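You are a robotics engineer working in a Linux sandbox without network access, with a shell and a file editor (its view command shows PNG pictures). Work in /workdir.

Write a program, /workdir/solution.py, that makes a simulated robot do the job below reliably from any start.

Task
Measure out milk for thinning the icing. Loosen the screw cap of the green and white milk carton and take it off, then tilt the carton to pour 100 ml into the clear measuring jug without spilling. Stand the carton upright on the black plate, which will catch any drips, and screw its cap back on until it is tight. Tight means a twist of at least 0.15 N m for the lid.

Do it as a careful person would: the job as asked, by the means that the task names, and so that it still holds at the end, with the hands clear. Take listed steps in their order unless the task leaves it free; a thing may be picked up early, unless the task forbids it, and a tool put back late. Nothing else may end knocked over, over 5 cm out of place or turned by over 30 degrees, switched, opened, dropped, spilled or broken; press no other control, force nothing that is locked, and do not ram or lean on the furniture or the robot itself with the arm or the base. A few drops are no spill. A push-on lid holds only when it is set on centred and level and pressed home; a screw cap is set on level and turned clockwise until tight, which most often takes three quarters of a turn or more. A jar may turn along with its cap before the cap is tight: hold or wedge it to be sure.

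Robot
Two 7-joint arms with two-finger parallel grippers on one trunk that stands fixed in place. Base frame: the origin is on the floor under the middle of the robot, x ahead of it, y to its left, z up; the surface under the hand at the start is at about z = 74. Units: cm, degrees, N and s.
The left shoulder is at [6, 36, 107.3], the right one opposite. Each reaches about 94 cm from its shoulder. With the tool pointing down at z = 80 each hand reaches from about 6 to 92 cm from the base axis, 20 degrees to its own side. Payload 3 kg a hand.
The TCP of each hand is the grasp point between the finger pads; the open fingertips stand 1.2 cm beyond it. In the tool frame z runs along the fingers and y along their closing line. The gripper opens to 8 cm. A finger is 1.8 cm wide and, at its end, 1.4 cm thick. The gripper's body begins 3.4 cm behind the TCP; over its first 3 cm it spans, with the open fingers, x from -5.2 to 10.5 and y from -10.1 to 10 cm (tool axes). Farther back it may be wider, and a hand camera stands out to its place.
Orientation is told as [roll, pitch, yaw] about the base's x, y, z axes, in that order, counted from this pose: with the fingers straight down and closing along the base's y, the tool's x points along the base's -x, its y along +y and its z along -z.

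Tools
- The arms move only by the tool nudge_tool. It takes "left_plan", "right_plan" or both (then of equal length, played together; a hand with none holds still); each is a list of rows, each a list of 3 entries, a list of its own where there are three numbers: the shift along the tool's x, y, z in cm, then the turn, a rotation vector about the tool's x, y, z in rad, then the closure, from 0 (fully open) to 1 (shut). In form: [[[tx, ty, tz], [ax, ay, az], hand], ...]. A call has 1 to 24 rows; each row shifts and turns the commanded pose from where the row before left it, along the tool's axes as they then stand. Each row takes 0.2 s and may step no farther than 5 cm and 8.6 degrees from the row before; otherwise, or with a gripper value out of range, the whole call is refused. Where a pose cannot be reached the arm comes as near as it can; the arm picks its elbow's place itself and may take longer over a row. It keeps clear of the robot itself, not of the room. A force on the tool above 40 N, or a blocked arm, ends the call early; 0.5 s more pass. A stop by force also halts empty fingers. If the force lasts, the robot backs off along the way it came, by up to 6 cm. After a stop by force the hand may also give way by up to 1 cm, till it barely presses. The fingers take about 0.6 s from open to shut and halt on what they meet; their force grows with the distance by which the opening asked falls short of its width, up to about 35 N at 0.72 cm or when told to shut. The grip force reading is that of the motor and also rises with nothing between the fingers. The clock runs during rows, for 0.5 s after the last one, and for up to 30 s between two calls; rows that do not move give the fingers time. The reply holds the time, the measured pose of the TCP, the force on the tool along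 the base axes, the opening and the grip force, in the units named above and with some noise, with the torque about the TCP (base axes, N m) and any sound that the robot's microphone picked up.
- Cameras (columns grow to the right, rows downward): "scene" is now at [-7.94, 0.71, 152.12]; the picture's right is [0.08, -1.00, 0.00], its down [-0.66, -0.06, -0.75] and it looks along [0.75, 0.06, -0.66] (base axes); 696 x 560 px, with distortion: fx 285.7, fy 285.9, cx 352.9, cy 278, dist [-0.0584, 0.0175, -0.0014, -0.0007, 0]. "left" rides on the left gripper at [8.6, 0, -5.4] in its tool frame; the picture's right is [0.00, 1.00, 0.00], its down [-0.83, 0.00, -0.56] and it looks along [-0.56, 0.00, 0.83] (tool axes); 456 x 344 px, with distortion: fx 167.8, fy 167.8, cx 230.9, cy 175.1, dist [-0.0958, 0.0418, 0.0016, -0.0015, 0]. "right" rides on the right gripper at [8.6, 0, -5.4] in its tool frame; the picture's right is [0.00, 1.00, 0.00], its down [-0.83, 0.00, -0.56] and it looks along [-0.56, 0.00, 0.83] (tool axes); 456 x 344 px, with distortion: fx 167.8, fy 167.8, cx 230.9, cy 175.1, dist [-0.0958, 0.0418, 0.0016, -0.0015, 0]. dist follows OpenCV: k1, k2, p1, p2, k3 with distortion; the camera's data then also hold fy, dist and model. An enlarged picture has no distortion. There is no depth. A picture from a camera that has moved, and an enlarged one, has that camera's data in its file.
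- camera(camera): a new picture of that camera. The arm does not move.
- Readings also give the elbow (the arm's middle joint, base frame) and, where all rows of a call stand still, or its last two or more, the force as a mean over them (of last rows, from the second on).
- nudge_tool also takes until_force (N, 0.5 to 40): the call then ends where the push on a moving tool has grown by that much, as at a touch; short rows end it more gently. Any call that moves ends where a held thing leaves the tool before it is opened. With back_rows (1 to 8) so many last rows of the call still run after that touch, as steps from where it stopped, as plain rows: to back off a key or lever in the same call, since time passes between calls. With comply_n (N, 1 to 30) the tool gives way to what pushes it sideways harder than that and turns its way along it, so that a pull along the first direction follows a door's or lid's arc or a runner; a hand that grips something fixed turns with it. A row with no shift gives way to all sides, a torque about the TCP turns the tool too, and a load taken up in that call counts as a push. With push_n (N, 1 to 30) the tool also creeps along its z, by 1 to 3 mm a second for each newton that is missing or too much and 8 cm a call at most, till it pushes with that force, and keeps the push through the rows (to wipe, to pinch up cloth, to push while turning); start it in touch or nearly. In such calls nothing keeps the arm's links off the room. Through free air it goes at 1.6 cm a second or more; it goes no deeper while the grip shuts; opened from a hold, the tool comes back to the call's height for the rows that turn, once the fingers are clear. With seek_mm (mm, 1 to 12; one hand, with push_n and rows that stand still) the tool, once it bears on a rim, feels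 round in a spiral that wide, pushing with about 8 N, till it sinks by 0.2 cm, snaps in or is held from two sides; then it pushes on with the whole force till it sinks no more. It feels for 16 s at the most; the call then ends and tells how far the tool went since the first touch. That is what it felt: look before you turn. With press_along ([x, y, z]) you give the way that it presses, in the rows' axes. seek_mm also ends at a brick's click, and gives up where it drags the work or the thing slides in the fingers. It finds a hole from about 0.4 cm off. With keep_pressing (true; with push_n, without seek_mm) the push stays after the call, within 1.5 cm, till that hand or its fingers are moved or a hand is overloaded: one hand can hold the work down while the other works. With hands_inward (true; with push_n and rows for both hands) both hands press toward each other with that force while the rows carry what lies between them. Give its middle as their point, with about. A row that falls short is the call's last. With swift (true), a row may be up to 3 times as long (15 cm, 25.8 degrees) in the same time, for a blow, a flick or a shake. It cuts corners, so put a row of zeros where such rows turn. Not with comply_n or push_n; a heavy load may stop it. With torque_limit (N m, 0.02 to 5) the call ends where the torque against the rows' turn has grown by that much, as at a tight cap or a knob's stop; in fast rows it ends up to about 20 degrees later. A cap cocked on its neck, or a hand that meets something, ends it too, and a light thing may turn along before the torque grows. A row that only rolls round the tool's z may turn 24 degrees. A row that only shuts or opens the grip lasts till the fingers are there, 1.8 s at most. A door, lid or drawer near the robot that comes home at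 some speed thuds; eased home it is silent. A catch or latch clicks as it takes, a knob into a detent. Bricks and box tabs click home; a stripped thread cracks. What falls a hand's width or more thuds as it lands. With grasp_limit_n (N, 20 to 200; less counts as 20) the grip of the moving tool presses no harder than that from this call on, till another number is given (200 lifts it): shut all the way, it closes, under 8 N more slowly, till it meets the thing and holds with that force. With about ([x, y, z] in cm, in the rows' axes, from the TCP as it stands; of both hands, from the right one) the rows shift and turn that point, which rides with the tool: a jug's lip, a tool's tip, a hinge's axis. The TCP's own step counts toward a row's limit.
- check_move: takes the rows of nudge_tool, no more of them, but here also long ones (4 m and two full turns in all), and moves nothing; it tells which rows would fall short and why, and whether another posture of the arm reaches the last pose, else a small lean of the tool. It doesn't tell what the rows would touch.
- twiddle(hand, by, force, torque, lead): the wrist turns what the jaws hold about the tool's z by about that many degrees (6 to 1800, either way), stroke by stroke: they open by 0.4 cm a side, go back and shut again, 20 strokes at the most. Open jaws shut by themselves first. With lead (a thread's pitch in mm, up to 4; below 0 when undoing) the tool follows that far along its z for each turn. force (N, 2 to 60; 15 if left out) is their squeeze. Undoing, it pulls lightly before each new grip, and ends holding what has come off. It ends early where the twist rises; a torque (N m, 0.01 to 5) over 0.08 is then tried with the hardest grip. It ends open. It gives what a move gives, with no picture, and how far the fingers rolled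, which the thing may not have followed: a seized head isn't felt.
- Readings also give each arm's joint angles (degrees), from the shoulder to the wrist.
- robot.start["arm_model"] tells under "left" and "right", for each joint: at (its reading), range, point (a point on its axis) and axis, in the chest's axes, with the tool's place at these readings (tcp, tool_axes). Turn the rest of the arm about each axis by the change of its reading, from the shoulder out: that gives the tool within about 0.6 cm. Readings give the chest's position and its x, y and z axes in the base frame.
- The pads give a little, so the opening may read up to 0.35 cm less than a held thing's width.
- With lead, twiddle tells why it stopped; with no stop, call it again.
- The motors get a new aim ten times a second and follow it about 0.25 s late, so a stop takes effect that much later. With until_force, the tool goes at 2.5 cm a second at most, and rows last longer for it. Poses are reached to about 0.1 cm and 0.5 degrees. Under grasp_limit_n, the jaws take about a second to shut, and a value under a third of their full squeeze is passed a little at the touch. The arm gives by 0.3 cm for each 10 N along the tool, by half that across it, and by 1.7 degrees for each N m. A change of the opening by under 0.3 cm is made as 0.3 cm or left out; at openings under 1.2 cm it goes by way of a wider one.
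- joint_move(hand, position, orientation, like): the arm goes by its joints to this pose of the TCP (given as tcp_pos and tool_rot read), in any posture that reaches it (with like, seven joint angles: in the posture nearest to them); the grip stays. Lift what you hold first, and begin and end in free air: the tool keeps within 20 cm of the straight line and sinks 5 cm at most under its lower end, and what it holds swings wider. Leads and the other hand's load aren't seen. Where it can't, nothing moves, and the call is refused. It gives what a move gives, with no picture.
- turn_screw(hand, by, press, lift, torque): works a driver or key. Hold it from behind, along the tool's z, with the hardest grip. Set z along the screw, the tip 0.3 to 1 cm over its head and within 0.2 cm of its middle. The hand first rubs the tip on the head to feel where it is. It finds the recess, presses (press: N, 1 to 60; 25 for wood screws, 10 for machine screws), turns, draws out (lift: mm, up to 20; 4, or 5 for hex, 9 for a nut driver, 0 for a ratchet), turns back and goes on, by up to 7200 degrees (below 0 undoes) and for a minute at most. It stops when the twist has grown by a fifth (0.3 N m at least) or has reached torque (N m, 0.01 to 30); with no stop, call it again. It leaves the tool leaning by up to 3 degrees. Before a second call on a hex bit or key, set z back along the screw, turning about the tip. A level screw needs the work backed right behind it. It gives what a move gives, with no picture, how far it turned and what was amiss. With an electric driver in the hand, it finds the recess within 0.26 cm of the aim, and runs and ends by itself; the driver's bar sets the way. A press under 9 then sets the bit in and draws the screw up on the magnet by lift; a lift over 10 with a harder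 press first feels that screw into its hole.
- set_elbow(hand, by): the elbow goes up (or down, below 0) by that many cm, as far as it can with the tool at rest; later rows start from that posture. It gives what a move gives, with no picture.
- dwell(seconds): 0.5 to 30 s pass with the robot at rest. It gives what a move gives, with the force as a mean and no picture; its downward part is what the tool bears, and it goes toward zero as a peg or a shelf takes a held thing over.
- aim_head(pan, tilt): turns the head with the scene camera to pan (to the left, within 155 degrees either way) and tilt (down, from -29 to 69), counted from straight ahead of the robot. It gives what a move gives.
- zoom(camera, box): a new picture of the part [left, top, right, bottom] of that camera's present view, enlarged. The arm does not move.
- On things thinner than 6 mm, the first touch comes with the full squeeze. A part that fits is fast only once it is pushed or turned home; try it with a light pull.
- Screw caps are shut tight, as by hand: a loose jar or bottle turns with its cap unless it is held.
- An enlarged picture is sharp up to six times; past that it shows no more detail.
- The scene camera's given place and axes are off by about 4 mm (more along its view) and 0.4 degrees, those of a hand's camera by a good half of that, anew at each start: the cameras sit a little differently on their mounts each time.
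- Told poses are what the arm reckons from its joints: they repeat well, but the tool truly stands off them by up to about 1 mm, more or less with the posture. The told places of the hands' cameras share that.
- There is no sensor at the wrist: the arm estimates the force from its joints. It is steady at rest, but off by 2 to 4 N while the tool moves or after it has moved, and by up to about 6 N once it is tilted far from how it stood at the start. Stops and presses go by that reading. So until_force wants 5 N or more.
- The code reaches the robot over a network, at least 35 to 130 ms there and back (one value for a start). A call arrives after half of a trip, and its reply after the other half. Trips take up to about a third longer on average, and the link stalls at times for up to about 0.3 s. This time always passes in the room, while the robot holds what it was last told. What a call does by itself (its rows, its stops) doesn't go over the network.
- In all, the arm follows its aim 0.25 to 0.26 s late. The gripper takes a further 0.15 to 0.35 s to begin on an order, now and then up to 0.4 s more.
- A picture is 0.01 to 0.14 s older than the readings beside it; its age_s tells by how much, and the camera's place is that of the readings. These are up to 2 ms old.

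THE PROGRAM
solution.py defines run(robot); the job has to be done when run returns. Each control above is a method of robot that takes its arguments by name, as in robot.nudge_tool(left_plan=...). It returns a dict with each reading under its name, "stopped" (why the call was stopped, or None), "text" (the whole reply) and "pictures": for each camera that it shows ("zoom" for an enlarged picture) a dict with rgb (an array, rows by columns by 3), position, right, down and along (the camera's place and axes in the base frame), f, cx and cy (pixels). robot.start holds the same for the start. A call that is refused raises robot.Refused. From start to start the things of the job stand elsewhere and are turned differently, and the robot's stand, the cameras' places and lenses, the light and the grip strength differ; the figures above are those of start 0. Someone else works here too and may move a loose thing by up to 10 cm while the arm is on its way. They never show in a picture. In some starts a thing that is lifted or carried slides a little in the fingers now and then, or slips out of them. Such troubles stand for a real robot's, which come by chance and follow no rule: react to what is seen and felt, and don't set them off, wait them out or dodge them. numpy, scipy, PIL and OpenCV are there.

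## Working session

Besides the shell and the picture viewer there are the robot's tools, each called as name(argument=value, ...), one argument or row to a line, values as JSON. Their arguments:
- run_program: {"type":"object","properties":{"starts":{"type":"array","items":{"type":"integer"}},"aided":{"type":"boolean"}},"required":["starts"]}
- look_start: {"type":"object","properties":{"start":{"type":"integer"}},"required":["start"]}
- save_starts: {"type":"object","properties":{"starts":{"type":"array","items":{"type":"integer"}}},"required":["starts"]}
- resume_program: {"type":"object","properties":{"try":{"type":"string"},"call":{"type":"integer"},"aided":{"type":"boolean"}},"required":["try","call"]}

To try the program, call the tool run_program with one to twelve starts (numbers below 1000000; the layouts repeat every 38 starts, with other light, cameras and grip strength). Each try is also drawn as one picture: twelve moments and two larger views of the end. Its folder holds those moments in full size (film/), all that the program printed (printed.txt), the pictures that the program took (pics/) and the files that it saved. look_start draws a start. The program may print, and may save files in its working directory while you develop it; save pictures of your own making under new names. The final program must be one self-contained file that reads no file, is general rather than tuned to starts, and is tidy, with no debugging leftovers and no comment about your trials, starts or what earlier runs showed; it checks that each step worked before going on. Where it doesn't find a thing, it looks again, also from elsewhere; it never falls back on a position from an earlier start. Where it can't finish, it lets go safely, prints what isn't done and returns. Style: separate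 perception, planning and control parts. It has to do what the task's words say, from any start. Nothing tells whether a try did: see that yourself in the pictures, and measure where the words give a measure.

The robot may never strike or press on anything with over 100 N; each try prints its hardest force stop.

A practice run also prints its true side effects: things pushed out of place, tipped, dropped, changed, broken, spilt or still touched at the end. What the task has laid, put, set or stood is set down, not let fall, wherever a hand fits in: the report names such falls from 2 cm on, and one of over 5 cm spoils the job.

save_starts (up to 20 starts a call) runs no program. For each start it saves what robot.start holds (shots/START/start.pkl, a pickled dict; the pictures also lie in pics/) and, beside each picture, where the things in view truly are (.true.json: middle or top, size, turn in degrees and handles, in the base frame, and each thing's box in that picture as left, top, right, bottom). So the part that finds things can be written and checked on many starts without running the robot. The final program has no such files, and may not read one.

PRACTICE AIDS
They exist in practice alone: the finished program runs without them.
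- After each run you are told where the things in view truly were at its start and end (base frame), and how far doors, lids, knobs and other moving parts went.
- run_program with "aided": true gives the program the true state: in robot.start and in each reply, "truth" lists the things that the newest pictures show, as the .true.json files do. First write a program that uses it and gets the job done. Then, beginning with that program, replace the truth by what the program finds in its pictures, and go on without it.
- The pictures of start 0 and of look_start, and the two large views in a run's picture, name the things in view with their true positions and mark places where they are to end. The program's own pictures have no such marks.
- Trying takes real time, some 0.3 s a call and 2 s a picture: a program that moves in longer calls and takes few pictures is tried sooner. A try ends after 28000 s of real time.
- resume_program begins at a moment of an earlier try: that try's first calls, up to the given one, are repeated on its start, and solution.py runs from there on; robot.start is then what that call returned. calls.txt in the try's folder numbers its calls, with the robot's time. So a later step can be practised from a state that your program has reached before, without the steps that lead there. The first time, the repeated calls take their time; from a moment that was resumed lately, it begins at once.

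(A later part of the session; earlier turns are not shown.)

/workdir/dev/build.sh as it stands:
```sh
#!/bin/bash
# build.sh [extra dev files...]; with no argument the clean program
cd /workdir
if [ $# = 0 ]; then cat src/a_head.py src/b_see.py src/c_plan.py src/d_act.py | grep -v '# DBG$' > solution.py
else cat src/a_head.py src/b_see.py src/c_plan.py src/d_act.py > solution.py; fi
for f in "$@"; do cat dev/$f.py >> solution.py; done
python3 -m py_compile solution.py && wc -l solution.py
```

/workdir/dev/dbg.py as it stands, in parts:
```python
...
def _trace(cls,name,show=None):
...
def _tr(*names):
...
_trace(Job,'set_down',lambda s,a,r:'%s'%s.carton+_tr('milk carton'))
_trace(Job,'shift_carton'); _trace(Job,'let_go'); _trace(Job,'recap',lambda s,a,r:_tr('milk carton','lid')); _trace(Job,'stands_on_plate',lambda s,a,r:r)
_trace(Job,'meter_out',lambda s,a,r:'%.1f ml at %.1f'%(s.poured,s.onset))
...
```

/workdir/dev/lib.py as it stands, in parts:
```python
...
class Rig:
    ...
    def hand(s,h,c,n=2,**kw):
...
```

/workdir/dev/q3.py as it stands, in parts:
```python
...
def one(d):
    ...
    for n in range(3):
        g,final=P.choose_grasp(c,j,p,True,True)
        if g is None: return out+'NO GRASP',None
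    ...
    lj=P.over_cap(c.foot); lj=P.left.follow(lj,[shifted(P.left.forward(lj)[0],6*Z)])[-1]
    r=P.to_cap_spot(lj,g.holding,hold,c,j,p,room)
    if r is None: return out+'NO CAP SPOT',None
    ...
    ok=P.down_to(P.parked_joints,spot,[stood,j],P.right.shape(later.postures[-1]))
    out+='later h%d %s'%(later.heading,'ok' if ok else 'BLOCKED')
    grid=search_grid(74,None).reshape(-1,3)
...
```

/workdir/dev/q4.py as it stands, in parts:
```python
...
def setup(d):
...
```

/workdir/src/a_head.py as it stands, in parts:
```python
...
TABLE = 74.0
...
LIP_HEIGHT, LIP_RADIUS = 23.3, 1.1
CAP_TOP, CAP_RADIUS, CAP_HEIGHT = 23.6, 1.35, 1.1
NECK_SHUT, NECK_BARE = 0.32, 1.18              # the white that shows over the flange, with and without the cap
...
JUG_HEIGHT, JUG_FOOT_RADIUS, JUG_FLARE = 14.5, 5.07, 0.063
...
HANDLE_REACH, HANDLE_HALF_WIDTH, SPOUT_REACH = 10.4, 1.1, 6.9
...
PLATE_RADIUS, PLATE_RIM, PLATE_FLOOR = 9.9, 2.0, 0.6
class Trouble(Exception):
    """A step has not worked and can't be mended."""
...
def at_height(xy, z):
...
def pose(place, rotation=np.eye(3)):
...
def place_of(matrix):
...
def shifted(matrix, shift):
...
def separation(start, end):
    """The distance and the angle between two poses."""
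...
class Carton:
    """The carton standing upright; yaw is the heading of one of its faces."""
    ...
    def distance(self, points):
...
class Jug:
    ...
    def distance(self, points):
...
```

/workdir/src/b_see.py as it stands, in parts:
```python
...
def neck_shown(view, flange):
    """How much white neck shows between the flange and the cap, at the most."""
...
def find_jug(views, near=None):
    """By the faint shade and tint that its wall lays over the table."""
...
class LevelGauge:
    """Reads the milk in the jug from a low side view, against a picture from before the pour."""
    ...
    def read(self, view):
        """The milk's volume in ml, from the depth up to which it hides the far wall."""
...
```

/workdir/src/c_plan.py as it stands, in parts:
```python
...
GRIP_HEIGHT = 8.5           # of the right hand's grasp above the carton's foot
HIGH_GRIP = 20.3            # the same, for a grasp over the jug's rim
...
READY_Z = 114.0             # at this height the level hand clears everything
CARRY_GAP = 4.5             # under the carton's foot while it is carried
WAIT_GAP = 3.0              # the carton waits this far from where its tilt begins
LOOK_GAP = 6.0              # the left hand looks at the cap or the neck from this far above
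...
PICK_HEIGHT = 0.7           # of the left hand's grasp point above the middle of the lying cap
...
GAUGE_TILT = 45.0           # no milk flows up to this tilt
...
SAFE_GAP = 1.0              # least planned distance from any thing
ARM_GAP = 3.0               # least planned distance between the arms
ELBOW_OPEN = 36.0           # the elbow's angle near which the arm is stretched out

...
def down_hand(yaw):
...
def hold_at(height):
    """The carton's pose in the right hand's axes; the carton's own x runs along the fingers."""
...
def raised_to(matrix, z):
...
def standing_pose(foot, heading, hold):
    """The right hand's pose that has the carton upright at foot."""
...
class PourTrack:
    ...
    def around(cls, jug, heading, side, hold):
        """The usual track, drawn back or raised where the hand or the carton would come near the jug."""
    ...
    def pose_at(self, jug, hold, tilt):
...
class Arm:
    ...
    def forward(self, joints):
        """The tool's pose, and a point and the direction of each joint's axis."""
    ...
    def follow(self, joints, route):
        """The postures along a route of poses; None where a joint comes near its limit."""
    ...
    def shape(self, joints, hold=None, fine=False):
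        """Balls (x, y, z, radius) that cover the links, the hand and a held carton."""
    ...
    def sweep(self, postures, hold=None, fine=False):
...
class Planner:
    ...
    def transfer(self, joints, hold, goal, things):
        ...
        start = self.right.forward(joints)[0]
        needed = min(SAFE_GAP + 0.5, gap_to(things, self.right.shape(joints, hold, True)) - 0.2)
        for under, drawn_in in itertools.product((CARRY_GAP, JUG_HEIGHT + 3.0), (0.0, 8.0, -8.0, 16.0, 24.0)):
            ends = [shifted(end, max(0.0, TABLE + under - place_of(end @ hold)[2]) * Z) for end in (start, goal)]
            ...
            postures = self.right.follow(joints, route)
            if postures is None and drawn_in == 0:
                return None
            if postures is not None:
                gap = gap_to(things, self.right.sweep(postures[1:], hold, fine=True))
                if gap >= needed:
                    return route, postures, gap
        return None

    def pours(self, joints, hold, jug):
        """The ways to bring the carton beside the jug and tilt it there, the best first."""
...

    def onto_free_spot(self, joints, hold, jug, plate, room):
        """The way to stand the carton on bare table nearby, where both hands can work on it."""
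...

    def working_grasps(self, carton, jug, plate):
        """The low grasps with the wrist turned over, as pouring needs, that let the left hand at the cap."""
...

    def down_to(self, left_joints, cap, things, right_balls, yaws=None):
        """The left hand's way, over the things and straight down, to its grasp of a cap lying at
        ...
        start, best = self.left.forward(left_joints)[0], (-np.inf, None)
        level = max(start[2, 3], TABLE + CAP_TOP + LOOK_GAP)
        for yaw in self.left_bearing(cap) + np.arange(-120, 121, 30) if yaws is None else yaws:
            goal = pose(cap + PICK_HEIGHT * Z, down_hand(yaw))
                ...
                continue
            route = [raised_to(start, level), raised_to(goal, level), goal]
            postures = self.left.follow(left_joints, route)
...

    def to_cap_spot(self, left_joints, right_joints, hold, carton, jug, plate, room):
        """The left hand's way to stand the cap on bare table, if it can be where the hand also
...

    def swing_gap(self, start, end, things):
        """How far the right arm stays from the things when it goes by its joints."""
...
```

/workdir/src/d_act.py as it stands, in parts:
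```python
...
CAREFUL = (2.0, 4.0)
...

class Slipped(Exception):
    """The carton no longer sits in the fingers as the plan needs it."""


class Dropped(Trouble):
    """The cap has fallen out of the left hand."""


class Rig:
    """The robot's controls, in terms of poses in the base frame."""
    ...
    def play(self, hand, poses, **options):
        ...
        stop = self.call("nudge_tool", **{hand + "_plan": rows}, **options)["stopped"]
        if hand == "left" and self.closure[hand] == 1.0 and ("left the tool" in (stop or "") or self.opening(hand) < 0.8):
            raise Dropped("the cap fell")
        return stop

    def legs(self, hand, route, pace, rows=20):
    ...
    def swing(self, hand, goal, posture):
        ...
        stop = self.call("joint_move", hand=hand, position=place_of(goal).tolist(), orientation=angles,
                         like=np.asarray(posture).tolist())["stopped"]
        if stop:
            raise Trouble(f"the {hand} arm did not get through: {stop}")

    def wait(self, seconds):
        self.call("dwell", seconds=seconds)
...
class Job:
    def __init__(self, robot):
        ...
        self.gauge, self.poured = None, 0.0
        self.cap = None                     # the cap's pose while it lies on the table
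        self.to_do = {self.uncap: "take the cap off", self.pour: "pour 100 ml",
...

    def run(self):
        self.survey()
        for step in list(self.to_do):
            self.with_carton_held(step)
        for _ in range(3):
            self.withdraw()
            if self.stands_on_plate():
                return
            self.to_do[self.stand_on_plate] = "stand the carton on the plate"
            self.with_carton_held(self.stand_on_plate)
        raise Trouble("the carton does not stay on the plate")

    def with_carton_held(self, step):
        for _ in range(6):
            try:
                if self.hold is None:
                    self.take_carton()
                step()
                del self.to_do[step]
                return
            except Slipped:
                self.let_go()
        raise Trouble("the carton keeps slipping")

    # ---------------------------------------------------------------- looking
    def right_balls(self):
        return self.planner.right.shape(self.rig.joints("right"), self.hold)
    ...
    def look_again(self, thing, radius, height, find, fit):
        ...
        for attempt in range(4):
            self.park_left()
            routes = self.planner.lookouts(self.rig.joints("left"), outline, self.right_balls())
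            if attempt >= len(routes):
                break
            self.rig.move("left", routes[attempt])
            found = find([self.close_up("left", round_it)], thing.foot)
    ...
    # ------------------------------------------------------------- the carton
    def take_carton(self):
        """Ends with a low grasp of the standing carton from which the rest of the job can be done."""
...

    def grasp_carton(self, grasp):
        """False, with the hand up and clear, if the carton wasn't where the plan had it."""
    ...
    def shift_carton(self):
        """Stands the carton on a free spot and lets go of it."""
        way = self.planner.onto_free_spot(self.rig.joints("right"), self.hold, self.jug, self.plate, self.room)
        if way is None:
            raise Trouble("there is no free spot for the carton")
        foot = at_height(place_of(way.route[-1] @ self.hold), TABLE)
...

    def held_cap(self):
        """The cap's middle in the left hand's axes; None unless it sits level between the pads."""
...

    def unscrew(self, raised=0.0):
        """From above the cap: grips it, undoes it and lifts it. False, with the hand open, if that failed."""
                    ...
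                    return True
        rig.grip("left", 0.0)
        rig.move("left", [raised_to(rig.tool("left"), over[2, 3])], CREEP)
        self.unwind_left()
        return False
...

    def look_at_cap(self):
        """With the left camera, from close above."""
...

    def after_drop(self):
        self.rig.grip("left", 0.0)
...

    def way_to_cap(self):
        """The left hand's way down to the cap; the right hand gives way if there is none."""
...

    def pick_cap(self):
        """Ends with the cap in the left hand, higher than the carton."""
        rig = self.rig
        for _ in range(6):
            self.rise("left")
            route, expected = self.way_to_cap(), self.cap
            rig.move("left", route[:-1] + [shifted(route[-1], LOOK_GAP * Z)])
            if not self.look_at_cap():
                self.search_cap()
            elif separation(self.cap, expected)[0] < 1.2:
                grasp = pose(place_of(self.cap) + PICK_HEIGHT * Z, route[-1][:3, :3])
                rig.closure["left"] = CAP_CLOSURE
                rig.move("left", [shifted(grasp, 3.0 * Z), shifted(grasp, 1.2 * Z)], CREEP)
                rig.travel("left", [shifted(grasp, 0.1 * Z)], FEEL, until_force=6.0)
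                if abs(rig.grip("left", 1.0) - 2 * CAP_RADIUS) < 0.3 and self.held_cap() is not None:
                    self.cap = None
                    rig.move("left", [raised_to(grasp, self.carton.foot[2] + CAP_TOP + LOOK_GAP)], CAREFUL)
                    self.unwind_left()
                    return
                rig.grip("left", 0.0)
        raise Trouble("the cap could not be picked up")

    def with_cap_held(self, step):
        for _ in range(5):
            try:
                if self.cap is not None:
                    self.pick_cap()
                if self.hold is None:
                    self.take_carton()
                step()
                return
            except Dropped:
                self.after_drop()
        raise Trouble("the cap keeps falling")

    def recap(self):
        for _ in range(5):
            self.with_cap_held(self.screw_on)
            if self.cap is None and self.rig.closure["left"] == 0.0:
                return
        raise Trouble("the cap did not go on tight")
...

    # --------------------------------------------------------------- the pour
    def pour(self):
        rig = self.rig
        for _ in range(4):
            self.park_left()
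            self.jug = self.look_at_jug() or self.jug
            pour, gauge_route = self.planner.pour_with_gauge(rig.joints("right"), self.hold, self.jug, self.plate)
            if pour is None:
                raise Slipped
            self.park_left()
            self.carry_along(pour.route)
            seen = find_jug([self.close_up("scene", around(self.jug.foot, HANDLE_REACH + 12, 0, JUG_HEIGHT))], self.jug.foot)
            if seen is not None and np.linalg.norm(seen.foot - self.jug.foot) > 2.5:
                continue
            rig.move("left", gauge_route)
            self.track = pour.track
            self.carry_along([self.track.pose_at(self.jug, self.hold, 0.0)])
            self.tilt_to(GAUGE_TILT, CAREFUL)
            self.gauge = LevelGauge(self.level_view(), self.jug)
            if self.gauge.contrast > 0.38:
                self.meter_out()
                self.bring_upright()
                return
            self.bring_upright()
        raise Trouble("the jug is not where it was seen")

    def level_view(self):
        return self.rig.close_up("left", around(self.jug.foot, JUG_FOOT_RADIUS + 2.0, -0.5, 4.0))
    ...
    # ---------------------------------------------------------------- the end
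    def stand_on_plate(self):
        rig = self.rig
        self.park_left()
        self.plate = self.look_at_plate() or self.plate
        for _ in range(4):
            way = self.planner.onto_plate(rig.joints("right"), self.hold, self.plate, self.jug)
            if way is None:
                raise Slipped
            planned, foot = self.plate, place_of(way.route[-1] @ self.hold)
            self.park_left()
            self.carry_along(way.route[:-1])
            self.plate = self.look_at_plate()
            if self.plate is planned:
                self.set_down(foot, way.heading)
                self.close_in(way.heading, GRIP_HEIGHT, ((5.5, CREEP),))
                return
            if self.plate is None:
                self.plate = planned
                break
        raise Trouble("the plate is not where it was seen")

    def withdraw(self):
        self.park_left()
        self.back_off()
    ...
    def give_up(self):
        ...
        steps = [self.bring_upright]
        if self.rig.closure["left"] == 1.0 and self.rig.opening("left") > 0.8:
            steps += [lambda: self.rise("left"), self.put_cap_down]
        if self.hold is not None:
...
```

```bash
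cd /workdir; cat > dev/q5.py <<'E'
exec(open('dev/q4.py').read().split("if __name__")[0])
P,c,j,p,room=setup('runs/015_start48')
g,f=P.choose_grasp(c,j,p,True,True); hold=hold_at(g.height); w=P.onto_free_spot(g.holding,hold,j,p,room)
c=Carton(at_height(place_of(w.route[-1]@hold),74),w.heading); hold=hold_at(8.5)
g=P.working_grasps(c,j,p)[0]
st=P.right.forward(g.holding)[0]
print('gap now',gap_to([j],P.right.shape(g.holding,hold,True)))
for dz in (0,1,2,4.5,8,12,17.5):
    q=P.right.follow(g.holding,[shifted(st,dz*Z)]); b=P.right.shape(q[-1],hold,True); d=j.distance(b[:,:3])-b[:,3]; print(dz,q[-1],d.min(),d.argmin(),b[d.argmin()])
goal=standing_pose(p.foot+0.6*Z,0,hold)
q=P.right.follow(g.holding,[shifted(st,4.5*Z),shifted(goal,4*Z),goal])
for x in q: b=P.right.shape(x,hold,True); d=j.distance(b[:,:3])-b[:,3]; print(x,round(d.min(),1),d.argmin())
E
python3 dev/q5.py; grep -v '^\.\.\.' runs/013_start10/printed.txt | grep -v '^    ' | cut -c1-160 | head -12; tail -1 runs/013_start10/printed.txt
```

```text
gap now 2.531272257650591
0 [ 78.83  56.85 -37.02 108.55 -78.91  61.64 -23.41] 2.531272257650591 206 [ 53.26 -13.87  84.9    0.  ]
1 [ 79.27  55.48 -37.55 109.43 -79.27  61.62 -23.9 ] 1.7951745495908165 206 [ 53.26 -13.88  85.89   0.  ]
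2 [ 79.7   54.11 -38.07 110.32 -79.63  61.61 -24.39] 1.4027472440844773 206 [ 53.23 -13.91  86.86   0.  ]
4.5 [ 80.82  50.72 -39.45 112.18 -80.54  61.74 -25.89] 1.4176125352474365 201 [ 53.26 -13.87  87.8    0.  ]
8 [ 82.41  46.01 -41.42 114.49 -81.79  62.07 -28.18] 1.4177324879905053 191 [ 53.26 -13.87  88.1    0.  ]
12 [ 84.28  40.66 -43.7  116.58 -83.21  62.74 -31.17] 3.8721200872573887 191 [ 53.26 -13.87  92.1    0.  ]
17.5 [ 86.96  33.38 -46.82 118.53 -85.15  64.18 -35.86] 6.836668017356468 371 [ 61.85 -11.52  91.5    0.  ]
[ 78.83  56.85 -37.02 108.55 -78.91  61.64 -23.41] 2.5 206
[ 79.82  53.77 -38.22 110.46 -79.72  61.64 -24.58] 1.4 206
[ 80.82  50.72 -39.45 112.18 -80.54  61.74 -25.89] 1.4 201
[ 81.67  51.67 -38.94 109.62 -82.79  60.57 -25.99] 4.2 201
[ 82.26  52.81 -38.47 106.73 -85.11  59.2  -26.11] 7.1 201
[ 82.59  54.14 -38.03 103.48 -87.48  57.6  -26.26] 10.1 201
[ 82.63  55.68 -37.63  99.83 -89.89  55.79 -26.42] 13.2 201
[ 82.39  57.44 -37.23  95.72 -92.3   53.77 -26.61] 16.4 201
[ 81.82  59.44 -36.83  91.08 -94.67  51.54 -26.85] 19.4 6
[ 80.9   61.74 -36.4   85.79 -96.96  49.09 -27.2 ] 20.5 6
[ 79.55  66.74 -34.99  82.28 -96.1   50.24 -25.7 ] 20.5 6
   6.0 survey Carton(foot=array([ 71.2, -15.4,  74. ]), yaw=122.0) Jug(foot=array([ 55.52, -21.86,  74.  ]), handle=-84.0) Plate(foot=array([62.8, 18.1, 74. ]))
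  15.1 look_at_carton Carton(foot=array([ 71.2, -15.4,  74. ]), yaw=122.0) TRUE milk [71.2, -15.4] y122 t0 z[74.0, 97.3]
  25.0 grasp_carton Carton(foot=array([ 71.2, -15.4,  74. ]), yaw=np.float64(-58.0)) h-58 20.3 -> True 6.74 TRUE milk [71.2, -15.4] y122 t0 z[74.0, 97.3]
  27.7 check_hold foot [-20.31   0.     0.5 ] pivot -0.1 tilt 0.0 F [1.1, 1.0, -9.0] M [-0.39, -0.16, -0.11] TRUE milk [69.3, -13.0] y132 t0 z[78.4, 101.8]
  29.7 check_hold foot [-20.33   0.     0.5 ] pivot -0.1 tilt 0.0 F [1.6, 0.8, -10.4] M [-0.41, -0.21, -0.14] TRUE milk [65.7, -8.5] y151 t0 z[78.6, 101.9]
  31.8 check_hold foot [-20.34   0.     0.5 ] pivot -0.1 tilt 0.0 F [2.7, 0.4, -10.0] M [-0.22, -0.17, 0.18] TRUE milk [62.1, -3.9] y169 t0 z[78.4, 101.7]
  35.7 check_hold foot [-20.23   0.     0.5 ] pivot -0.1 tilt 0.0 F [0.8, 0.3, -7.2] M [-0.27, -0.04, 0.16] TRUE milk [62.0, -3.9] y170 t0 z[74.0, 97.3]
  37.8 set_down Carton(foot=array([61.98, -4.07, 74.  ]), yaw=np.float64(-10.242997742901576)) TRUE milk [62.0, -4.0] y170 t0 z[74.0, 97.3]
  42.9 shift_carton 
  42.9 pour_with_gauge side 1 heading -30 detour 0.0
  48.6 look_at_carton Carton(foot=array([62., -4., 74.]), yaw=170.0) TRUE milk [62.0, -4.0] y170 t0 z[74.0, 97.3]
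  60.0 grasp_carton Carton(foot=array([62., -4., 74.]), yaw=np.float64(-10.0)) h-10 8.5 -> True 6.85 TRUE milk [62.0, -4.0] y170 t0 z[74.0, 97.3]
END [] 97 ml at 83.6 336.4
```

```bash
cd /workdir; python3 - <<'E'
def sub(s,a,b):
    assert s.count(a)==1,(s.count(a),a)
    return s.replace(a,b)
def span(s,a,b,new):
    i=s.index(a); j=s.index(b,i); assert s.count(a)==1,a
    return s[:i]+new+s[j:]
p='src/c_plan.py'; s=open(p).read()
s=sub(s,"""        needed = min(SAFE_GAP + 0.5, gap_to(things, self.right.shape(joints, hold, True)) - 0.2)
""","""        needed, best = min(SAFE_GAP, gap_to(things, self.right.shape(joints, hold, True)) - 0.2), None
""")
s=sub(s,"""            if postures is None and drawn_in == 0:
                return None
            if postures is not None:
                gap = gap_to(things, self.right.sweep(postures[1:], hold, fine=True))
                if gap >= needed:
                    return route, postures, gap
        return None
""","""            if postures is None and drawn_in == 0:
                break
            gap = -np.inf if postures is None else gap_to(things, self.right.sweep(postures[1:], hold, fine=True))
            if gap >= SAFE_GAP + 0.5:
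                return route, postures, gap
            if gap >= needed:
                needed, best = gap + 0.2, (route, postures, gap)
        return best
""")
s=span(s,"    def onto_free_spot(","    def working_grasps(",'''    def onto_free_spot(self, joints, hold, jug, plate, room, needs):
        """The way to stand the carton on bare table nearby, from where the job can go on."""
        now = place_of(self.right.forward(joints)[0] @ hold)
        spots = np.array([(x, y, TABLE) for x in np.arange(44, 72, 1.5) for y in np.arange(-24, 22, 1.5)])
        spots = spots[(room(spots) > 5.2) & (jug.distance(spots + 8 * Z) > 10)]
        spots = spots[np.linalg.norm((spots - self.left.shoulder)[:, :2], axis=1) < 72]
        costs = np.linalg.norm(spots - now, axis=1) - 2 * np.minimum(jug.distance(spots + 8 * Z), 14)
        for spot in spread(spots, costs, 3.5)[:16]:
            for way in self.set_downs(joints, hold, spot, [jug, plate], np.r_[-70:-10:10, 20:110:10]):
                if self.final_grasp(Carton(spot, way.heading), jug, plate, *needs) is not None:
                    return way
        return None

''')
s=span(s,"    def working_grasps(","    def down_to(",'''    def final_grasp(self, carton, jug, plate, to_pour, to_plate):
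        """A low grasp for the rest of the job: with the wrist turned over, as pouring needs,
        and room for the left hand at the cap."""
        hold, best = hold_at(GRIP_HEIGHT), (-np.inf, None)
        grasps = [grasp for grasp in self.grasps(carton, [jug, plate], GRIP_HEIGHT)
                  if grasp.holding[4] < -20 and self.arms_apart(carton.foot, grasp.holding) >= ARM_GAP]
        for grasp in grasps[:4]:
            if not to_pour:
                if not to_plate or self.onto_plate(grasp.holding, hold, plate, jug) is not None:
                    return grasp
                continue
            pour = self.pour_with_gauge(grasp.holding, hold, jug, plate)[0]
            if pour is not None and self.onto_plate(pour.waiting, hold, plate, jug) is not None:
                best = max(best, (pour.merit + grasp.merit / 2, grasp), key=lambda option: option[0])
                if pour.track.detour == 0:
                    break
        return best[1]

    def any_grasp(self, carton, jug, plate):
        """A grasp that does for shifting the carton."""
        for height in (GRIP_HEIGHT, HIGH_GRIP):
            for grasp in self.grasps(carton, [jug, plate], height):
                return grasp
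        return None

''')
s=sub(s,"things, right_balls, yaws=None):","things, right_balls):")
s=sub(s,"np.arange(-120, 121, 30) if yaws is None else yaws:","np.arange(-120, 121, 30):")
s=span(s,"    def to_cap_spot(","    def swing_gap(",'''    def reaches_after(self, way, hold, cap, jug):
        """Whether the left hand gets at the cap once the carton has gone that way and is still held."""
        stood = Carton(place_of(way.route[-1] @ hold), way.heading)
        return self.down_to(self.parked_joints, cap, [stood, jug], self.right.shape(way.postures[-1])) is not None

    def to_cap_spot(self, left_joints, right_joints, carton, jug, room, later):
        """The left hand's way to stand the cap on bare table, if it can be at a spot that later(spot) accepts."""
        spots = np.array([(x, y, TABLE) for x in np.arange(44, 82, 1.0) for y in np.arange(-20, 35, 1.0)])
        spots = spots[(room(spots) > 2.9) & (carton.distance(spots + Z) > 4.5) & (jug.distance(spots + 8 * Z) > 9)]
        costs = np.linalg.norm(spots - at_height((65, 30), TABLE), axis=1) / 8 - np.minimum(room(spots), 5)
        first = None
        for spot in spread(spots + CAP_HEIGHT / 2 * Z, costs, 3.0)[:40]:
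            if first is None or later(spot):
                route = self.down_to(left_joints, spot, [carton, jug], self.right.shape(right_joints))
                if route and later(spot):
                    return route
                first = first or route
        return first

''')
open(p,'w').write(s)

p='src/d_act.py'; s=open(p).read()
s=sub(s,'''class Dropped(Trouble):
    """The cap has fallen out of the left hand."""


''','')
s=sub(s,'''        if hand == "left" and self.closure[hand] == 1.0 and ("left the tool" in (stop or "") or self.opening(hand) < 0.8):
            raise Dropped("the cap fell")
        return stop
''','''        if hand == "left" and LOST_HOLD in (stop or ""):
            nearest = np.argmin([sum(separation(self.tool(hand), goal)) for goal in poses])
            return self.play(hand, poses[nearest:], **options)
        return stop
''')
s=sub(s,'''                         like=np.asarray(posture).tolist())["stopped"]
        if stop:
''','''                         like=np.asarray(posture).tolist())["stopped"]
        if LOST_HOLD in (stop or ""):
            self.swing(hand, goal, posture)
        elif stop:
''')
s=sub(s,'''

class Slipped(''','''LOST_HOLD = "left the tool"         # in the reason for a stop; the left arm then goes on without the cap


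class Slipped(''')
s=sub(s,"# the cap's pose while it lies on the table","# the cap's pose while it is known to lie on the table")
s=span(s,"    def run(self):","    # ---------------------------------------------------------------- looking",'''    def run(self):
        self.survey()
        for step in list(self.to_do):
            self.persist(step)
        for _ in range(3):
            self.withdraw()
            if self.stands_on_plate():
                return
            self.to_do[self.stand_on_plate] = "stand the carton on the plate"
            self.persist(self.stand_on_plate)
        raise Trouble("the carton does not stay on the plate")

    def persist(self, step):
        """Tries a step, each time with the carton in the right hand, till it tells that it has worked."""
        for _ in range(8):
            try:
                if self.hold is None:
                    self.take_carton()
                if step():
                    del self.to_do[step]
                    return
            except Slipped:
                self.let_go()
        raise Trouble("several attempts failed")

''')
s=span(s,"    def take_carton(self):","    def grasp_carton(",'''    def needs(self):
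        return [step in self.to_do for step in (self.pour, self.stand_on_plate)]

    def take_carton(self):
        """Ends with a low grasp of the standing carton from which the rest of the job can be done."""
        self.park_left()
        for _ in range(10):
            final = self.planner.final_grasp(self.carton, self.jug, self.plate, *self.needs())
            grasp = final or self.planner.any_grasp(self.carton, self.jug, self.plate)
            if grasp is None:
                raise Trouble("no grasp of the carton is in reach")
            if self.grasp_carton(grasp):
                if final or not any(self.needs()):
                    return
                self.shift_carton()
        raise Trouble("the carton could not be gripped")

''')
s=sub(s,"self.hold, self.jug, self.plate, self.room)\n        if way is None:\n            raise Trouble(\"there is no free spot for the carton\")","self.hold, self.jug, self.plate, self.room, self.needs())\n        if way is None:\n            raise Trouble(\"there is no free spot for the carton\")")
s=sub(s,'''    def held_cap(self):''','''    def has_cap(self):
        return self.rig.closure["left"] == 1.0 and abs(self.rig.opening("left") - 2 * CAP_RADIUS) < 0.35

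    def held_cap(self):''')
s=span(s,"    def unscrew(self","    def look_at_cap(self):",'''    def unscrew(self, shown):
        """From above the cap, under which so much neck shows: grips it, undoes it and lifts it."""
        rig = self.rig
        over = rig.tool("left")
        over = pose(at_height(self.carton.foot, over[2, 3]), over[:3, :3])
        rig.closure["left"] = 0.0
        rig.move("left", [over, raised_to(over, self.carton.foot[2] + CAP_TOP + 0.1 + max(0.0, shown - NECK_SHUT))], CREEP)
        rig.grip("left", 1.0)
        for _ in range(3):
            if not self.has_cap() or rig.call("twiddle", hand="left", by=-720.0, force=35.0, lead=-THREAD_PITCH)["stopped"]:
                break
        if not self.has_cap() or rig.travel("left", [raised_to(rig.tool("left"), over[2, 3])], CREEP, until_force=8.0):
            rig.grip("left", 0.0)
            rig.move("left", [raised_to(rig.tool("left"), over[2, 3])], CREEP)
        self.unwind_left()

    def uncap(self):
        self.find_neck((10, -90))
        shown = neck_shown(*self.neck_view())
        if shown > NECK_BARE:
            return True
        self.unscrew(shown)
        if not self.has_cap():
            return False
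        self.put_cap_down()
        return True

    def put_cap_down(self):
        """Stands the cap on the table; it stays in the hand if there is no free spot."""
        rig, planner = self.rig, self.planner
        way = self.hold is not None and planner.onto_plate(rig.joints("right"), self.hold, self.plate, self.jug)
        route = planner.to_cap_spot(rig.joints("left"), rig.joints("right"), self.carton, self.jug, self.room,
                                    lambda spot: not way or planner.reaches_after(way, self.hold, spot, self.jug))
        if route is None:
            return
        rig.move("left", route[:-1] + [shifted(route[-1], 0.8 * Z)], CAREFUL)
        rig.travel("left", [shifted(route[-1], -0.3 * Z)], FEEL, until_force=6.0)
        rig.grip("left", CAP_CLOSURE)
        self.cap = pose(place_of(route[-1]) - PICK_HEIGHT * Z)
        rig.move("left", [shifted(route[-1], LOOK_GAP * Z)], CREEP)
        rig.grip("left", 0.0)
        if not self.look_at_cap():
            self.cap = None
        self.rise("left")

''')
s=span(s,"    def after_drop(self):","    def way_to_cap(self):","")
s=sub(s,'''            self.park_left()
            if self.hold is not None:
                self.back_off()
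            self.clear_right()
''','''            self.let_go()
            self.clear_right()
''')
s=span(s,"    def pick_cap(self):","    # --------------------------------------------------------------- the pour",'''    def pick_cap(self):
        """Ends with the cap in the left hand, higher than the carton."""
        rig = self.rig
        for _ in range(8):
            rig.closure["left"] = 0.0
            if self.cap is None:
                self.search_cap()
            self.rise("left")
            route, expected = self.way_to_cap(), self.cap
            rig.move("left", route[:-1] + [shifted(route[-1], LOOK_GAP * Z)])
            if not self.look_at_cap():
                self.search_cap()
            elif separation(self.cap, expected)[0] < 1.2:
                grasp = pose(place_of(self.cap) + PICK_HEIGHT * Z, route[-1][:3, :3])
                rig.closure["left"] = CAP_CLOSURE
                rig.move("left", [shifted(grasp, 3.0 * Z), shifted(grasp, 1.2 * Z)], CREEP)
                rig.travel("left", [shifted(grasp, 0.1 * Z)], FEEL, until_force=6.0)
                rig.grip("left", 1.0)
                if self.has_cap() and self.held_cap() is not None:
                    rig.move("left", [raised_to(grasp, TABLE + PLATE_FLOOR + CAP_TOP + LOOK_GAP)], CAREFUL)
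                    self.unwind_left()
                    if self.has_cap():
                        self.cap = None
                        return
                rig.grip("left", 0.0)
        raise Trouble("the cap could not be picked up")

    def recap(self):
        """Screws the cap on; if it then isn't down and tight, takes it off again."""
        rig = self.rig
        if not self.has_cap():
            self.pick_cap()
        if self.hold is None:
            return False
        self.find_neck((-80, 20))
        held, over = self.held_cap(), rig.tool("left")
        stop = None
        if held is not None:
            stop = self.screw_on(held)
        elif self.has_cap():
            self.put_cap_down()
            return False
        rig.grip("left", 0.0)
        rig.move("left", [over], CREEP)
        shown = neck_shown(*self.neck_view())
        if shown < NECK_SHUT + 0.17 and "rose to the torque" in (stop or ""):
            return True
        if shown < NECK_BARE:
            self.unscrew(shown)
        return False

    def screw_on(self, held):
        """Sets the cap on the neck and turns it; tells why the turning stopped."""
        rig = self.rig
        seat = pose(self.carton.foot + (LIP_HEIGHT + CAP_HEIGHT / 2 + held[2]) * Z, rig.tool("left")[:3, :3])
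        rig.move("left", [shifted(seat, 1.0 * Z)], CREEP)
        rig.move("left", [shifted(seat, 0.4 * Z)], CREEP)
        rig.play("left", [rig.tool("left")] * 12, push_n=6.0)
        for _ in range(2):
            stop = rig.call("twiddle", hand="left", by=540.0, force=15.0, lead=THREAD_PITCH, torque=CAP_TORQUE)["stopped"]
            if stop:
                break
        return stop

''')
s=sub(s,'''        rig.grip("left", 0.0)
        rig.move("left", [over], CREEP)
''','''        rig.grip("left", 0.0)
        rig.move("left", [raised_to(rig.tool("left"), over[2, 3])], CREEP)
''')
s=span(s,"    def pour(self):","    def level_view(self):",'''    def pour(self):
        rig = self.rig
        self.park_left()
        self.jug = self.look_at_jug() or self.jug
        pour, gauge_route = self.planner.pour_with_gauge(rig.joints("right"), self.hold, self.jug, self.plate)
        if pour is None:
            raise Slipped
        self.park_left()
        self.carry_along(pour.route)
        seen = find_jug([self.close_up("scene", around(self.jug.foot, HANDLE_REACH + 12, 0, JUG_HEIGHT))], self.jug.foot)
        if seen is not None and np.linalg.norm(seen.foot - self.jug.foot) > 2.5:
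            return False
        rig.move("left", gauge_route)
        self.track = pour.track
        self.carry_along([self.track.pose_at(self.jug, self.hold, 0.0)])
        self.tilt_to(GAUGE_TILT, CAREFUL)
        self.gauge = LevelGauge(self.level_view(), self.jug)
        in_place = self.gauge.contrast > 0.38
        if in_place:
            self.meter_out()
        self.bring_upright()
        return in_place

''')
s=span(s,"    def stand_on_plate(self):","    def withdraw(self):",'''    def stand_on_plate(self):
        """Picks the cap up first if the carton would then be in the way."""
        rig, planner = self.rig, self.planner
        self.park_left()
        self.plate = self.look_at_plate() or self.plate
        way = planner.onto_plate(rig.joints("right"), self.hold, self.plate, self.jug)
        if way is None:
            raise Slipped
        if self.recap in self.to_do and not self.has_cap():
            if self.cap is None or not planner.reaches_after(way, self.hold, place_of(self.cap), self.jug):
                self.pick_cap()
            if self.hold is None:
                return False
        foot = place_of(way.route[-1] @ self.hold)
        self.park_left()
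        self.carry_along(way.route[:-1])
        if self.look_at_plate() is not self.plate:
            return False
        self.set_down(foot, way.heading)
        self.close_in(way.heading, GRIP_HEIGHT, ((5.5, CREEP),))
        return True

''')
s=sub(s,'''        if self.rig.closure["left"] == 1.0 and self.rig.opening("left") > 0.8:
''','''        if self.has_cap():
''')
open(p,'w').write(s)
p='dev/dbg.py'; s=open(p).read()
s=s.replace("_trace(Job,'recap',lambda s,a,r:_tr(","_trace(Job,'recap',lambda s,a,r:str(r)+_tr(")
open(p,'w').write(s)
p='dev/q3.py'; s=open(p).read()
s=s.replace("g,final=P.choose_grasp(c,j,p,True,True)","final=P.final_grasp(c,j,p,True,True); g=final or P.any_grasp(c,j,p)").replace("j,p,room)\n        if w","j,p,room,(True,True))\n        if w")
s=s.replace("r=P.to_cap_spot(lj,g.holding,hold,c,j,p,room)","way=P.onto_plate(g.holding,hold,p,j); r=P.to_cap_spot(lj,g.holding,c,j,room,lambda spot: not way or P.reaches_after(way,hold,spot,j))")
s=s.replace("""    out+='later h%d""","""    out+='early %s '%(P.down_to(P.parked_joints,spot,[c,j],P.right.shape(pour.waiting,hold)) is not None)
    out+='later h%d""")
open(p,'w').write(s)
E
dev/build.sh dbg; export OMP_NUM_THREADS=1 OPENBLAS_NUM_THREADS=1; time python3 dev/q3.py '01[35]'
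```

```text
2024 solution.py
/013_start0 c[56.  -3.6] p[57.7 18.1] t2 cap[70. 30.] room 5.1 t4 early True later h2 BLOCKED
/013_start1 c[ 52.7 -22.9] p[59.4 13.7] shift(h8)[ 54.5 -15. ] t4 cap[74. 27.] room 3.9 t2 early True later h-1 ok
013_start10 c[ 71.2 -15.4] p[62.8 18.1] shift(h20)[65.  -4.5] t5 cap[73. 33.] room 3.0 t1 early True later h0 ok
013_start15 c[ 69.8 -13.8] p[64.3  5.3] shift(h8)[ 60.5 -10.5] t4 cap[68. 22.] room 5.5 t1 early True later h-8 ok
013_start18 c[ 72.  -17.7] p[55.4 15.8] shift(h8)[62. -9.] t4 cap[70. 30.] room 5.5 t1 early True later h2 ok
/013_start2 c[56.6 -0.8] p[60.9 15.9] t2 cap[74. 32.] room 3.7 t2 early True later h0 ok
013_start20 c[62.6 -6.4] p[60.8 16.2] t2 cap[74. 32.] room 3.6 t2 early True later h0 ok
013_start29 c[62.8 -5.4] p[74. 19.] t2 cap[60. 27.] room 4.6 t5 early True later h10 BLOCKED
/013_start3 c[ 68.1 -20.6] p[58.  12.6] shift(h20)[ 59. -12.] t4 cap[69. 25.] room 4.9 t1 early True later h0 ok
013_start33 c[57.6 -5.9] p[80.4 19.7] t2 cap[56. 26.] room 5.9 t2 early True later h24 ok
/013_start7 c[64.9 -1.9] p[64. 19.] t1 cap[78. 28.] room 5.0 t6 early False later h0 BLOCKED
/013_start9 c[60.  -0.3] p[73.6 20. ] t2 cap[53. 33.] room 3.0 t4 early True later h11 ok
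015_start38 c[56.  -3.6] p[57.7 18.1] t2 cap[68. 33.] room 3.0 t2 early True later h2 ok
015_start39 c[ 52.7 -22.9] p[59.4 13.7] shift(h8)[ 54.5 -15. ] t4 cap[73. 23.] room 5.0 t5 early True later h-1 BLOCKED
015_start40 c[56.6 -0.8] p[60.9 15.9] t2 cap[74. 32.] room 3.5 t2 early True later h0 ok
015_start41 c[ 68.1 -20.6] p[58.  12.6] shift(h20)[ 59. -12.] t4 cap[69. 26.] room 5.0 t1 early True later h0 ok
015_start42 c[ 61.5 -15.3] p[66.2  8.3] t2 cap[71. 23.] room 4.7 t4 early True later h-7 BLOCKED
015_start44 c[ 56.1 -10.5] p[60.2 14.7] t2 cap[77. 33.] room 3.0 t2 early True later h0 ok
015_start45 c[64.9 -1.9] p[64. 19.] t1 cap[78. 28.] room 4.9 t6 early False later h0 BLOCKED
015_start46 c[ 63.9 -13.9] p[54.7  9.5] t2 cap[68. 24.] room 5.0 t1 early True later h-8 ok
015_start48 c[ 71.2 -15.4] p[62.8 18.1] shift(h20)[65.  -4.5] t5 cap[74. 33.] room 3.0 t2 early True later h0 ok
015_start49 c[73.4 -9.5] p[63.2 11.4] shift(h8)[65.  -4.5] t5 cap[71. 28.] room 5.0 t1 early True later h-4 ok
015_start50 c[60.5 -1.8] p[76.5 18.2] t1 cap[55. 28.] room 5.1 t2 early True later h21 ok
015_start51 c[53.3 15.3] p[69. 19.] t2 cap[75. 32.] room 3.2 t6 early True later h-2 BLOCKED
real	1m29.375s
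user	2m51.731s
sys	0m0.666s
```

```bash
cd /workdir; cat > dev/q5.py <<'E'
exec(open('dev/q4.py').read().split("if __name__")[0])
P,c,j,p,room=setup('runs/015_start45')
g=P.final_grasp(c,j,p,True,True); hold=hold_at(8.5)
pour=P.pour_with_gauge(g.holding,hold,j,p)[0]
for cap in (np.array([78,28,74.55]),np.array([75,30,74.55]),np.array([76,31,74.55])):
  for lj in (P.parked_joints,):
    st=P.left.forward(lj)[0]
    for yaw in P.left_bearing(cap)+np.arange(-120,121,60):
        goal=pose(cap+0.7*Z,down_hand(yaw))
        for level in (120,104):
            ps=P.left.follow(lj,[raised_to(goal,level),goal])
            print(cap,int(yaw),level,ps and (ps[-1].round(),round(gap_to([c,j],P.left.sweep(ps[:0:-2],fine=True)),1),round(gap_between(P.left.sweep(ps[:0:-2]),P.right.shape(pour.waiting,hold)),1)))
print(P.left.low,P.left.high)
E
python3 dev/q5.py
```

```text
[78.   28.   74.55] -126 120 None
[78.   28.   74.55] -126 104 (array([   3.,   57.,    4.,   79.,   -5.,   44., -117.]), 15.1, 20.3)
[78.   28.   74.55] -66 120 None
[78.   28.   74.55] -66 104 (array([  0.,  57.,   8.,  79., -10.,  45., -55.]), 15.5, 20.6)
[78.   28.   74.55] -6 120 None
[78.   28.   74.55] -6 104 (array([ -3.,  58.,  12.,  79., -14.,  45.,   7.]), 15.8, 20.5)
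[78.   28.   74.55] 53 120 None
[78.   28.   74.55] 53 104 (array([ -6.,  58.,  16.,  79., -19.,  46.,  70.]), 16.2, 20.7)
[78.   28.   74.55] 113 120 None
[78.   28.   74.55] 113 104 None
[75.   30.   74.55] -124 120 (array([   3.,   51.,    2.,   89.,   -3.,   39., -119.]), 16.1, 20.3)
[75.   30.   74.55] -124 104 (array([   3.,   51.,    2.,   89.,   -3.,   39., -118.]), 16.1, 20.3)
[75.   30.   74.55] -64 120 (array([ -1.,  52.,   7.,  89.,  -9.,  39., -55.]), 16.7, 20.6)
[75.   30.   74.55] -64 104 (array([ -1.,  52.,   7.,  89.,  -8.,  39., -55.]), 16.6, 20.6)
[75.   30.   74.55] -4 120 (array([ -6.,  52.,  12.,  89., -15.,  40.,   9.]), 17.2, 21.0)
[75.   30.   74.55] -4 104 (array([ -5.,  52.,  11.,  89., -14.,  40.,   8.]), 17.2, 21.0)
[75.   30.   74.55] 55 120 (array([-10.,  53.,  17.,  89., -21.,  41.,  72.]), 17.8, 21.5)
[75.   30.   74.55] 55 104 (array([ -9.,  53.,  16.,  89., -20.,  41.,  71.]), 17.7, 21.4)
[75.   30.   74.55] 115 120 None
[75.   30.   74.55] 115 104 None
[76.   31.   74.55] -124 120 (array([   2.,   53.,    2.,   87.,   -3.,   41., -119.]), 17.1, 21.5)
[76.   31.   74.55] -124 104 (array([   2.,   53.,    2.,   87.,   -3.,   41., -118.]), 17.1, 21.5)
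[76.   31.   74.55] -64 120 (array([ -2.,  53.,   7.,  87.,  -9.,  41., -55.]), 17.6, 21.8)
[76.   31.   74.55] -64 104 (array([ -2.,  53.,   7.,  87.,  -8.,  41., -55.]), 17.6, 21.8)
[76.   31.   74.55] -4 120 (array([ -6.,  54.,  12.,  86., -14.,  41.,   8.]), 18.1, 22.2)
[76.   31.   74.55] -4 104 (array([ -5.,  54.,  11.,  86., -13.,  41.,   7.]), 18.0, 22.1)
[76.   31.   74.55] 55 120 (array([-10.,  55.,  17.,  86., -20.,  42.,  71.]), 18.7, 22.5)
[76.   31.   74.55] 55 104 (array([ -9.,  54.,  15.,  86., -19.,  42.,  70.]), 18.5, 22.4)
[76.   31.   74.55] 115 120 None
[76.   31.   74.55] 115 104 None
[-164.  -99. -164.   36. -164.  -33. -209.] [164.  99. 164. 174. 164. 179. 119.]
```

```bash
cd /workdir; python3 - <<'E'
def sub(s,a,b):
    assert s.count(a)==1,(s.count(a),a)
    return s.replace(a,b)
p='src/c_plan.py'; s=open(p).read()
s=sub(s,"""        level = max(start[2, 3], TABLE + CAP_TOP + LOOK_GAP)
""","")
s=sub(s,"route = [raised_to(start, level), raised_to(goal, level), goal]","route = [raised_to(start, max(start[2, 3], CROSS_Z)), raised_to(goal, CROSS_Z), goal]")
s=sub(s,"CARRY_GAP = 4.5 ","CROSS_Z = 104.0             # and at this one the hand that points down\nCARRY_GAP = 4.5 ")
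s=sub(s,"""        costs = np.linalg.norm(spots - at_height((65, 30), TABLE), axis=1) / 8 - np.minimum(room(spots), 5)
""","""        spots = spots[np.linalg.norm((spots - self.left.shoulder)[:, :2], axis=1) < LEFT_REACH]
        costs = np.linalg.norm(spots - self.left.shoulder, axis=1) / 8 - spots[:, 1] / 8 - np.minimum(room(spots), 5)
""")
s=sub(s,"[:, :2], axis=1) < 72]","[:, :2], axis=1) < LEFT_REACH]")
s=sub(s,"ELBOW_OPEN = 36.0 ","LEFT_REACH = 72.5           # from the shoulder, over the table, with the hand pointing down\nELBOW_OPEN = 36.0 ")
open(p,'w').write(s)
p='src/d_act.py'; s=open(p).read()
s=sub(s,"raised_to(grasp, TABLE + PLATE_FLOOR + CAP_TOP + LOOK_GAP)","raised_to(grasp, CROSS_Z)")
s=sub(s,"        if self.look_at_plate() is not self.plate:","        if (self.look_at_plate() or self.plate) is not self.plate:")
open(p,'w').write(s)
E
dev/build.sh dbg
```

```text
2026 solution.py
```

run_program(
  starts=[4,6,8,11,12,13,14,16,17,19,21,22],
  aided=true,
)

```text
start 4: the program ran to its end; ended at 54 s after 36 calls; force stops 0; side effects: none; picture: runs/016_start4/film.png
truly, at the start (base frame, cm): milk carton middle [61.5, -15.3, 85.6], turned -151.0 degrees; measuring jug middle [64.0, -46.2, 81.2], turned -161.0 degrees; side plate middle [66.2, 8.3, 75.0], turned -53.0 degrees; lid middle [61.5, -15.3, 97.1], turned -151.0 degrees
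truly, at the end (base frame, cm): milk carton middle [61.5, -15.3, 85.6], turned -151.0 degrees; measuring jug middle [64.0, -46.2, 81.2], turned -161.0 degrees; side plate middle [66.2, 8.3, 75.0], turned -53.0 degrees; lid middle [61.5, -15.3, 97.1], turned -151.0 degrees
o 7.96 
    nudge_tool 51.5 right [56.82, -7.05, 82.5] q [ 78  62 -33  95 -49  82 -38] F [2.4, -3.6, -0.3] M [0.12, -0.54, -0.38] o 7.96 
    nudge_tool 54.1 right [56.8, -7.21, 114.03] q [ 90  27 -46 105 -64  94 -58] F [1.3, -3.4, -0.1] M [0.09, -0.3, -0.3] o 7.96 
  54.1 let_go 
.................................................................................................................................................................................................................................................................................................................................................................................................................................................................................................................................................................................................................................................................................................................................................................................................................................................................................................................................................................................................................................................................................................................................................................................................................................................................................................................................................................................................................................................................................................................................................................................................................................................................................................................................................................................................................................................................................................................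...................................................................................................................................................................................................................................................................
END ['take the cap off', 'pour 100 ml', 'stand the carton on the plate', 'screw the cap on tight'] 0 ml at 45.0 54.1

start 6: the program ran to its end; ended at 340 s after 249 calls; force stops 0; side effects: plate was pushed out of place; milk is still touched; picture: runs/016_start6/film.png
truly, at the start (base frame, cm): milk carton middle [56.1, -10.5, 85.6], turned -66.0 degrees; measuring jug middle [62.5, -32.8, 81.2], turned 27.0 degrees; side plate middle [60.2, 14.7, 75.0], turned -93.0 degrees; lid middle [56.1, -10.5, 97.1], turned -66.0 degrees
truly, at the end (base frame, cm): milk carton middle [59.4, 14.6, 86.3], turned -1.0 degrees; measuring jug middle [62.5, -32.8, 81.2], turned 27.0 degrees; side plate middle [60.2, 14.7, 75.0], turned -93.0 degrees; teaspoon middle [58.0, 28.5, 74.7], turned -180.0 degrees; teaspoon middle [56.2, 32.1, 74.7], turned 178.0 degrees; teaspoon middle [58.4, 35.7, 74.7], turned 176.0 degrees; lid middle [83.2, 27.9, 75.2], turned 149.0 degrees; side plate middle [81.0, 32.6, 75.0], turned 117.0 degrees; wiping cloth middle [79.2, -6.3, 74.1], its own corners [[87.6, -15.2, 74.2], [88.1, 1.7, 74.2], [71.3, 2.4, 74.1], [70.8, -14.5, 74.1]], 100% lying open; pan of teal food paint middle [93.4, 10.0, 74.7], turned 78.0 degrees; lid middle [56.0, 50.5, 80.6], turned 90.0 degrees; pan of yellow food paint middle [92.8, 24.7, 74.7], turned 115.0 degrees; take-home box middle [56.0, 50.5, 77.4], turned 90.0 degrees; pan of pink food paint middle [96.0, 18.2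, 74.7], turned 98.0 degrees; empty baking case middle [94.6, 41.8, 75.5], turned 90.0 degrees; sprinkle dish middle [87.0, 53.0, 76.3], turned 90.0 degrees
.3, -1.4] M [-0.01, 0.33, -0.11] o 7.99 ['left hand out of reach, approached as far as the arm can: row 1 (row 1: the arm is stretched; short by 0.4 cm and 0.0 degrees)']
!! let_go Trouble('the left arm did not get through: it fell 1.2 cm and 0 degrees short')
While letting go: the left arm did not get through: it fell 1.2 cm and 0 degrees short
.......................................................................................................................................................................................................................................................................................................................................................................................................................................................................................................................................................................................................................................................................................................................................................................................................................................................................................................................................................................................................................................................................................................................................................................................................................................................................................................................................................................................................................................................................................................................................................................................................................................................................................................................................................................................................................................................................................................................................................................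.............................................................................................................................................................................................................
END ['screw the cap on tight'] 97 ml at 84.3 339.7

start 8: the program ran to its end; ended at 50 s after 36 calls; force stops 0; side effects: none; picture: runs/016_start8/film.png
truly, at the start (base frame, cm): milk carton middle [63.9, -13.9, 85.6], turned -137.0 degrees; measuring jug middle [69.3, -29.8, 81.2], turned -85.0 degrees; side plate middle [54.7, 9.5, 75.0], turned -109.0 degrees; lid middle [63.9, -13.9, 97.1], turned -137.0 degrees; teaspoon middle [58.0, 28.5, 74.7], turned -180.0 degrees
truly, at the end (base frame, cm): milk carton middle [63.8, -14.0, 85.6], turned -136.0 degrees; measuring jug middle [69.3, -29.8, 81.2], turned -85.0 degrees; side plate middle [54.7, 9.5, 75.0], turned -109.0 degrees; lid middle [63.8, -14.0, 97.1], turned -136.0 degrees
o 7.96 
    nudge_tool 47.4 right [57.41, -7.31, 82.52] q [ 84  59 -38 106 -60  69 -32] F [3.0, -3.9, 1.8] M [-0.01, 0.08, 0.17] o 7.96 
    nudge_tool 50.0 right [57.4, -7.26, 113.95] q [100  21 -55 115 -75  82 -54] F [2.8, -3.5, 0.5] M [-0.03, 0.12, -0.02] o 7.96 
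  50.0 let_go 
....................................................................................................................................................................................................................................................................................................................................................................................................................................................................................................................................................................................................................................................................................................................................................................................................................................................................................................................................................................................................................................................................................................................................................................................................................................................................................................................................................................................................................................................................................................................................................................................................................................................................................................................................................................................................................................................................................................................................................................................................................................................................................................................................................................................
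END ['take the cap off', 'pour 100 ml', 'stand the carton on the plate', 'screw the cap on tight'] 0 ml at 45.0 50.0

start 11: the program ran to its end; ended at 466 s after 326 calls; force stops 0; side effects: none; picture: runs/016_start11/film.png
truly, at the start (base frame, cm): milk carton middle [73.4, -9.5, 85.6], turned 97.0 degrees; measuring jug middle [76.3, -30.7, 81.2], turned 97.0 degrees; side plate middle [63.2, 11.4, 75.0], turned 7.0 degrees; lid middle [73.4, -9.5, 97.1], turned 97.0 degrees; teaspoon middle [68.0, 33.5, 74.7], turned -180.0 degrees
truly, at the end (base frame, cm): milk carton middle [62.3, 13.0, 86.3], turned 87.0 degrees; measuring jug middle [76.3, -30.7, 81.2], turned 97.0 degrees; side plate middle [63.2, 11.4, 75.0], turned 6.0 degrees; lid middle [62.3, 13.0, 97.7], turned -37.0 degrees; teaspoon middle [68.0, 33.5, 74.7], turned -180.0 degrees; teaspoon middle [66.2, 37.1, 74.7], turned 178.0 degrees
9.98, 120.0] q [-23 -47  -3 140  -2  86 -25] F [0.0, 1.6, 0.6] M [-0.28, -0.05, 0.11] o 8.01 
    nudge_tool 465.3 left [56.42, 28.2, 117.68] q [  2 -12   4 117   7  72 -63] F [-1.2, 2.1, 1.9] M [-0.38, 0.03, 0.1] o 8.01 
 465.3 look_at_plate Plate(foot=array([63.07, 11.88, 74.  ])) same False TRUE side [63.2, 11.4] y6 t0 z[74.0, 76.0]
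 465.3 stands_on_plate True
DONE
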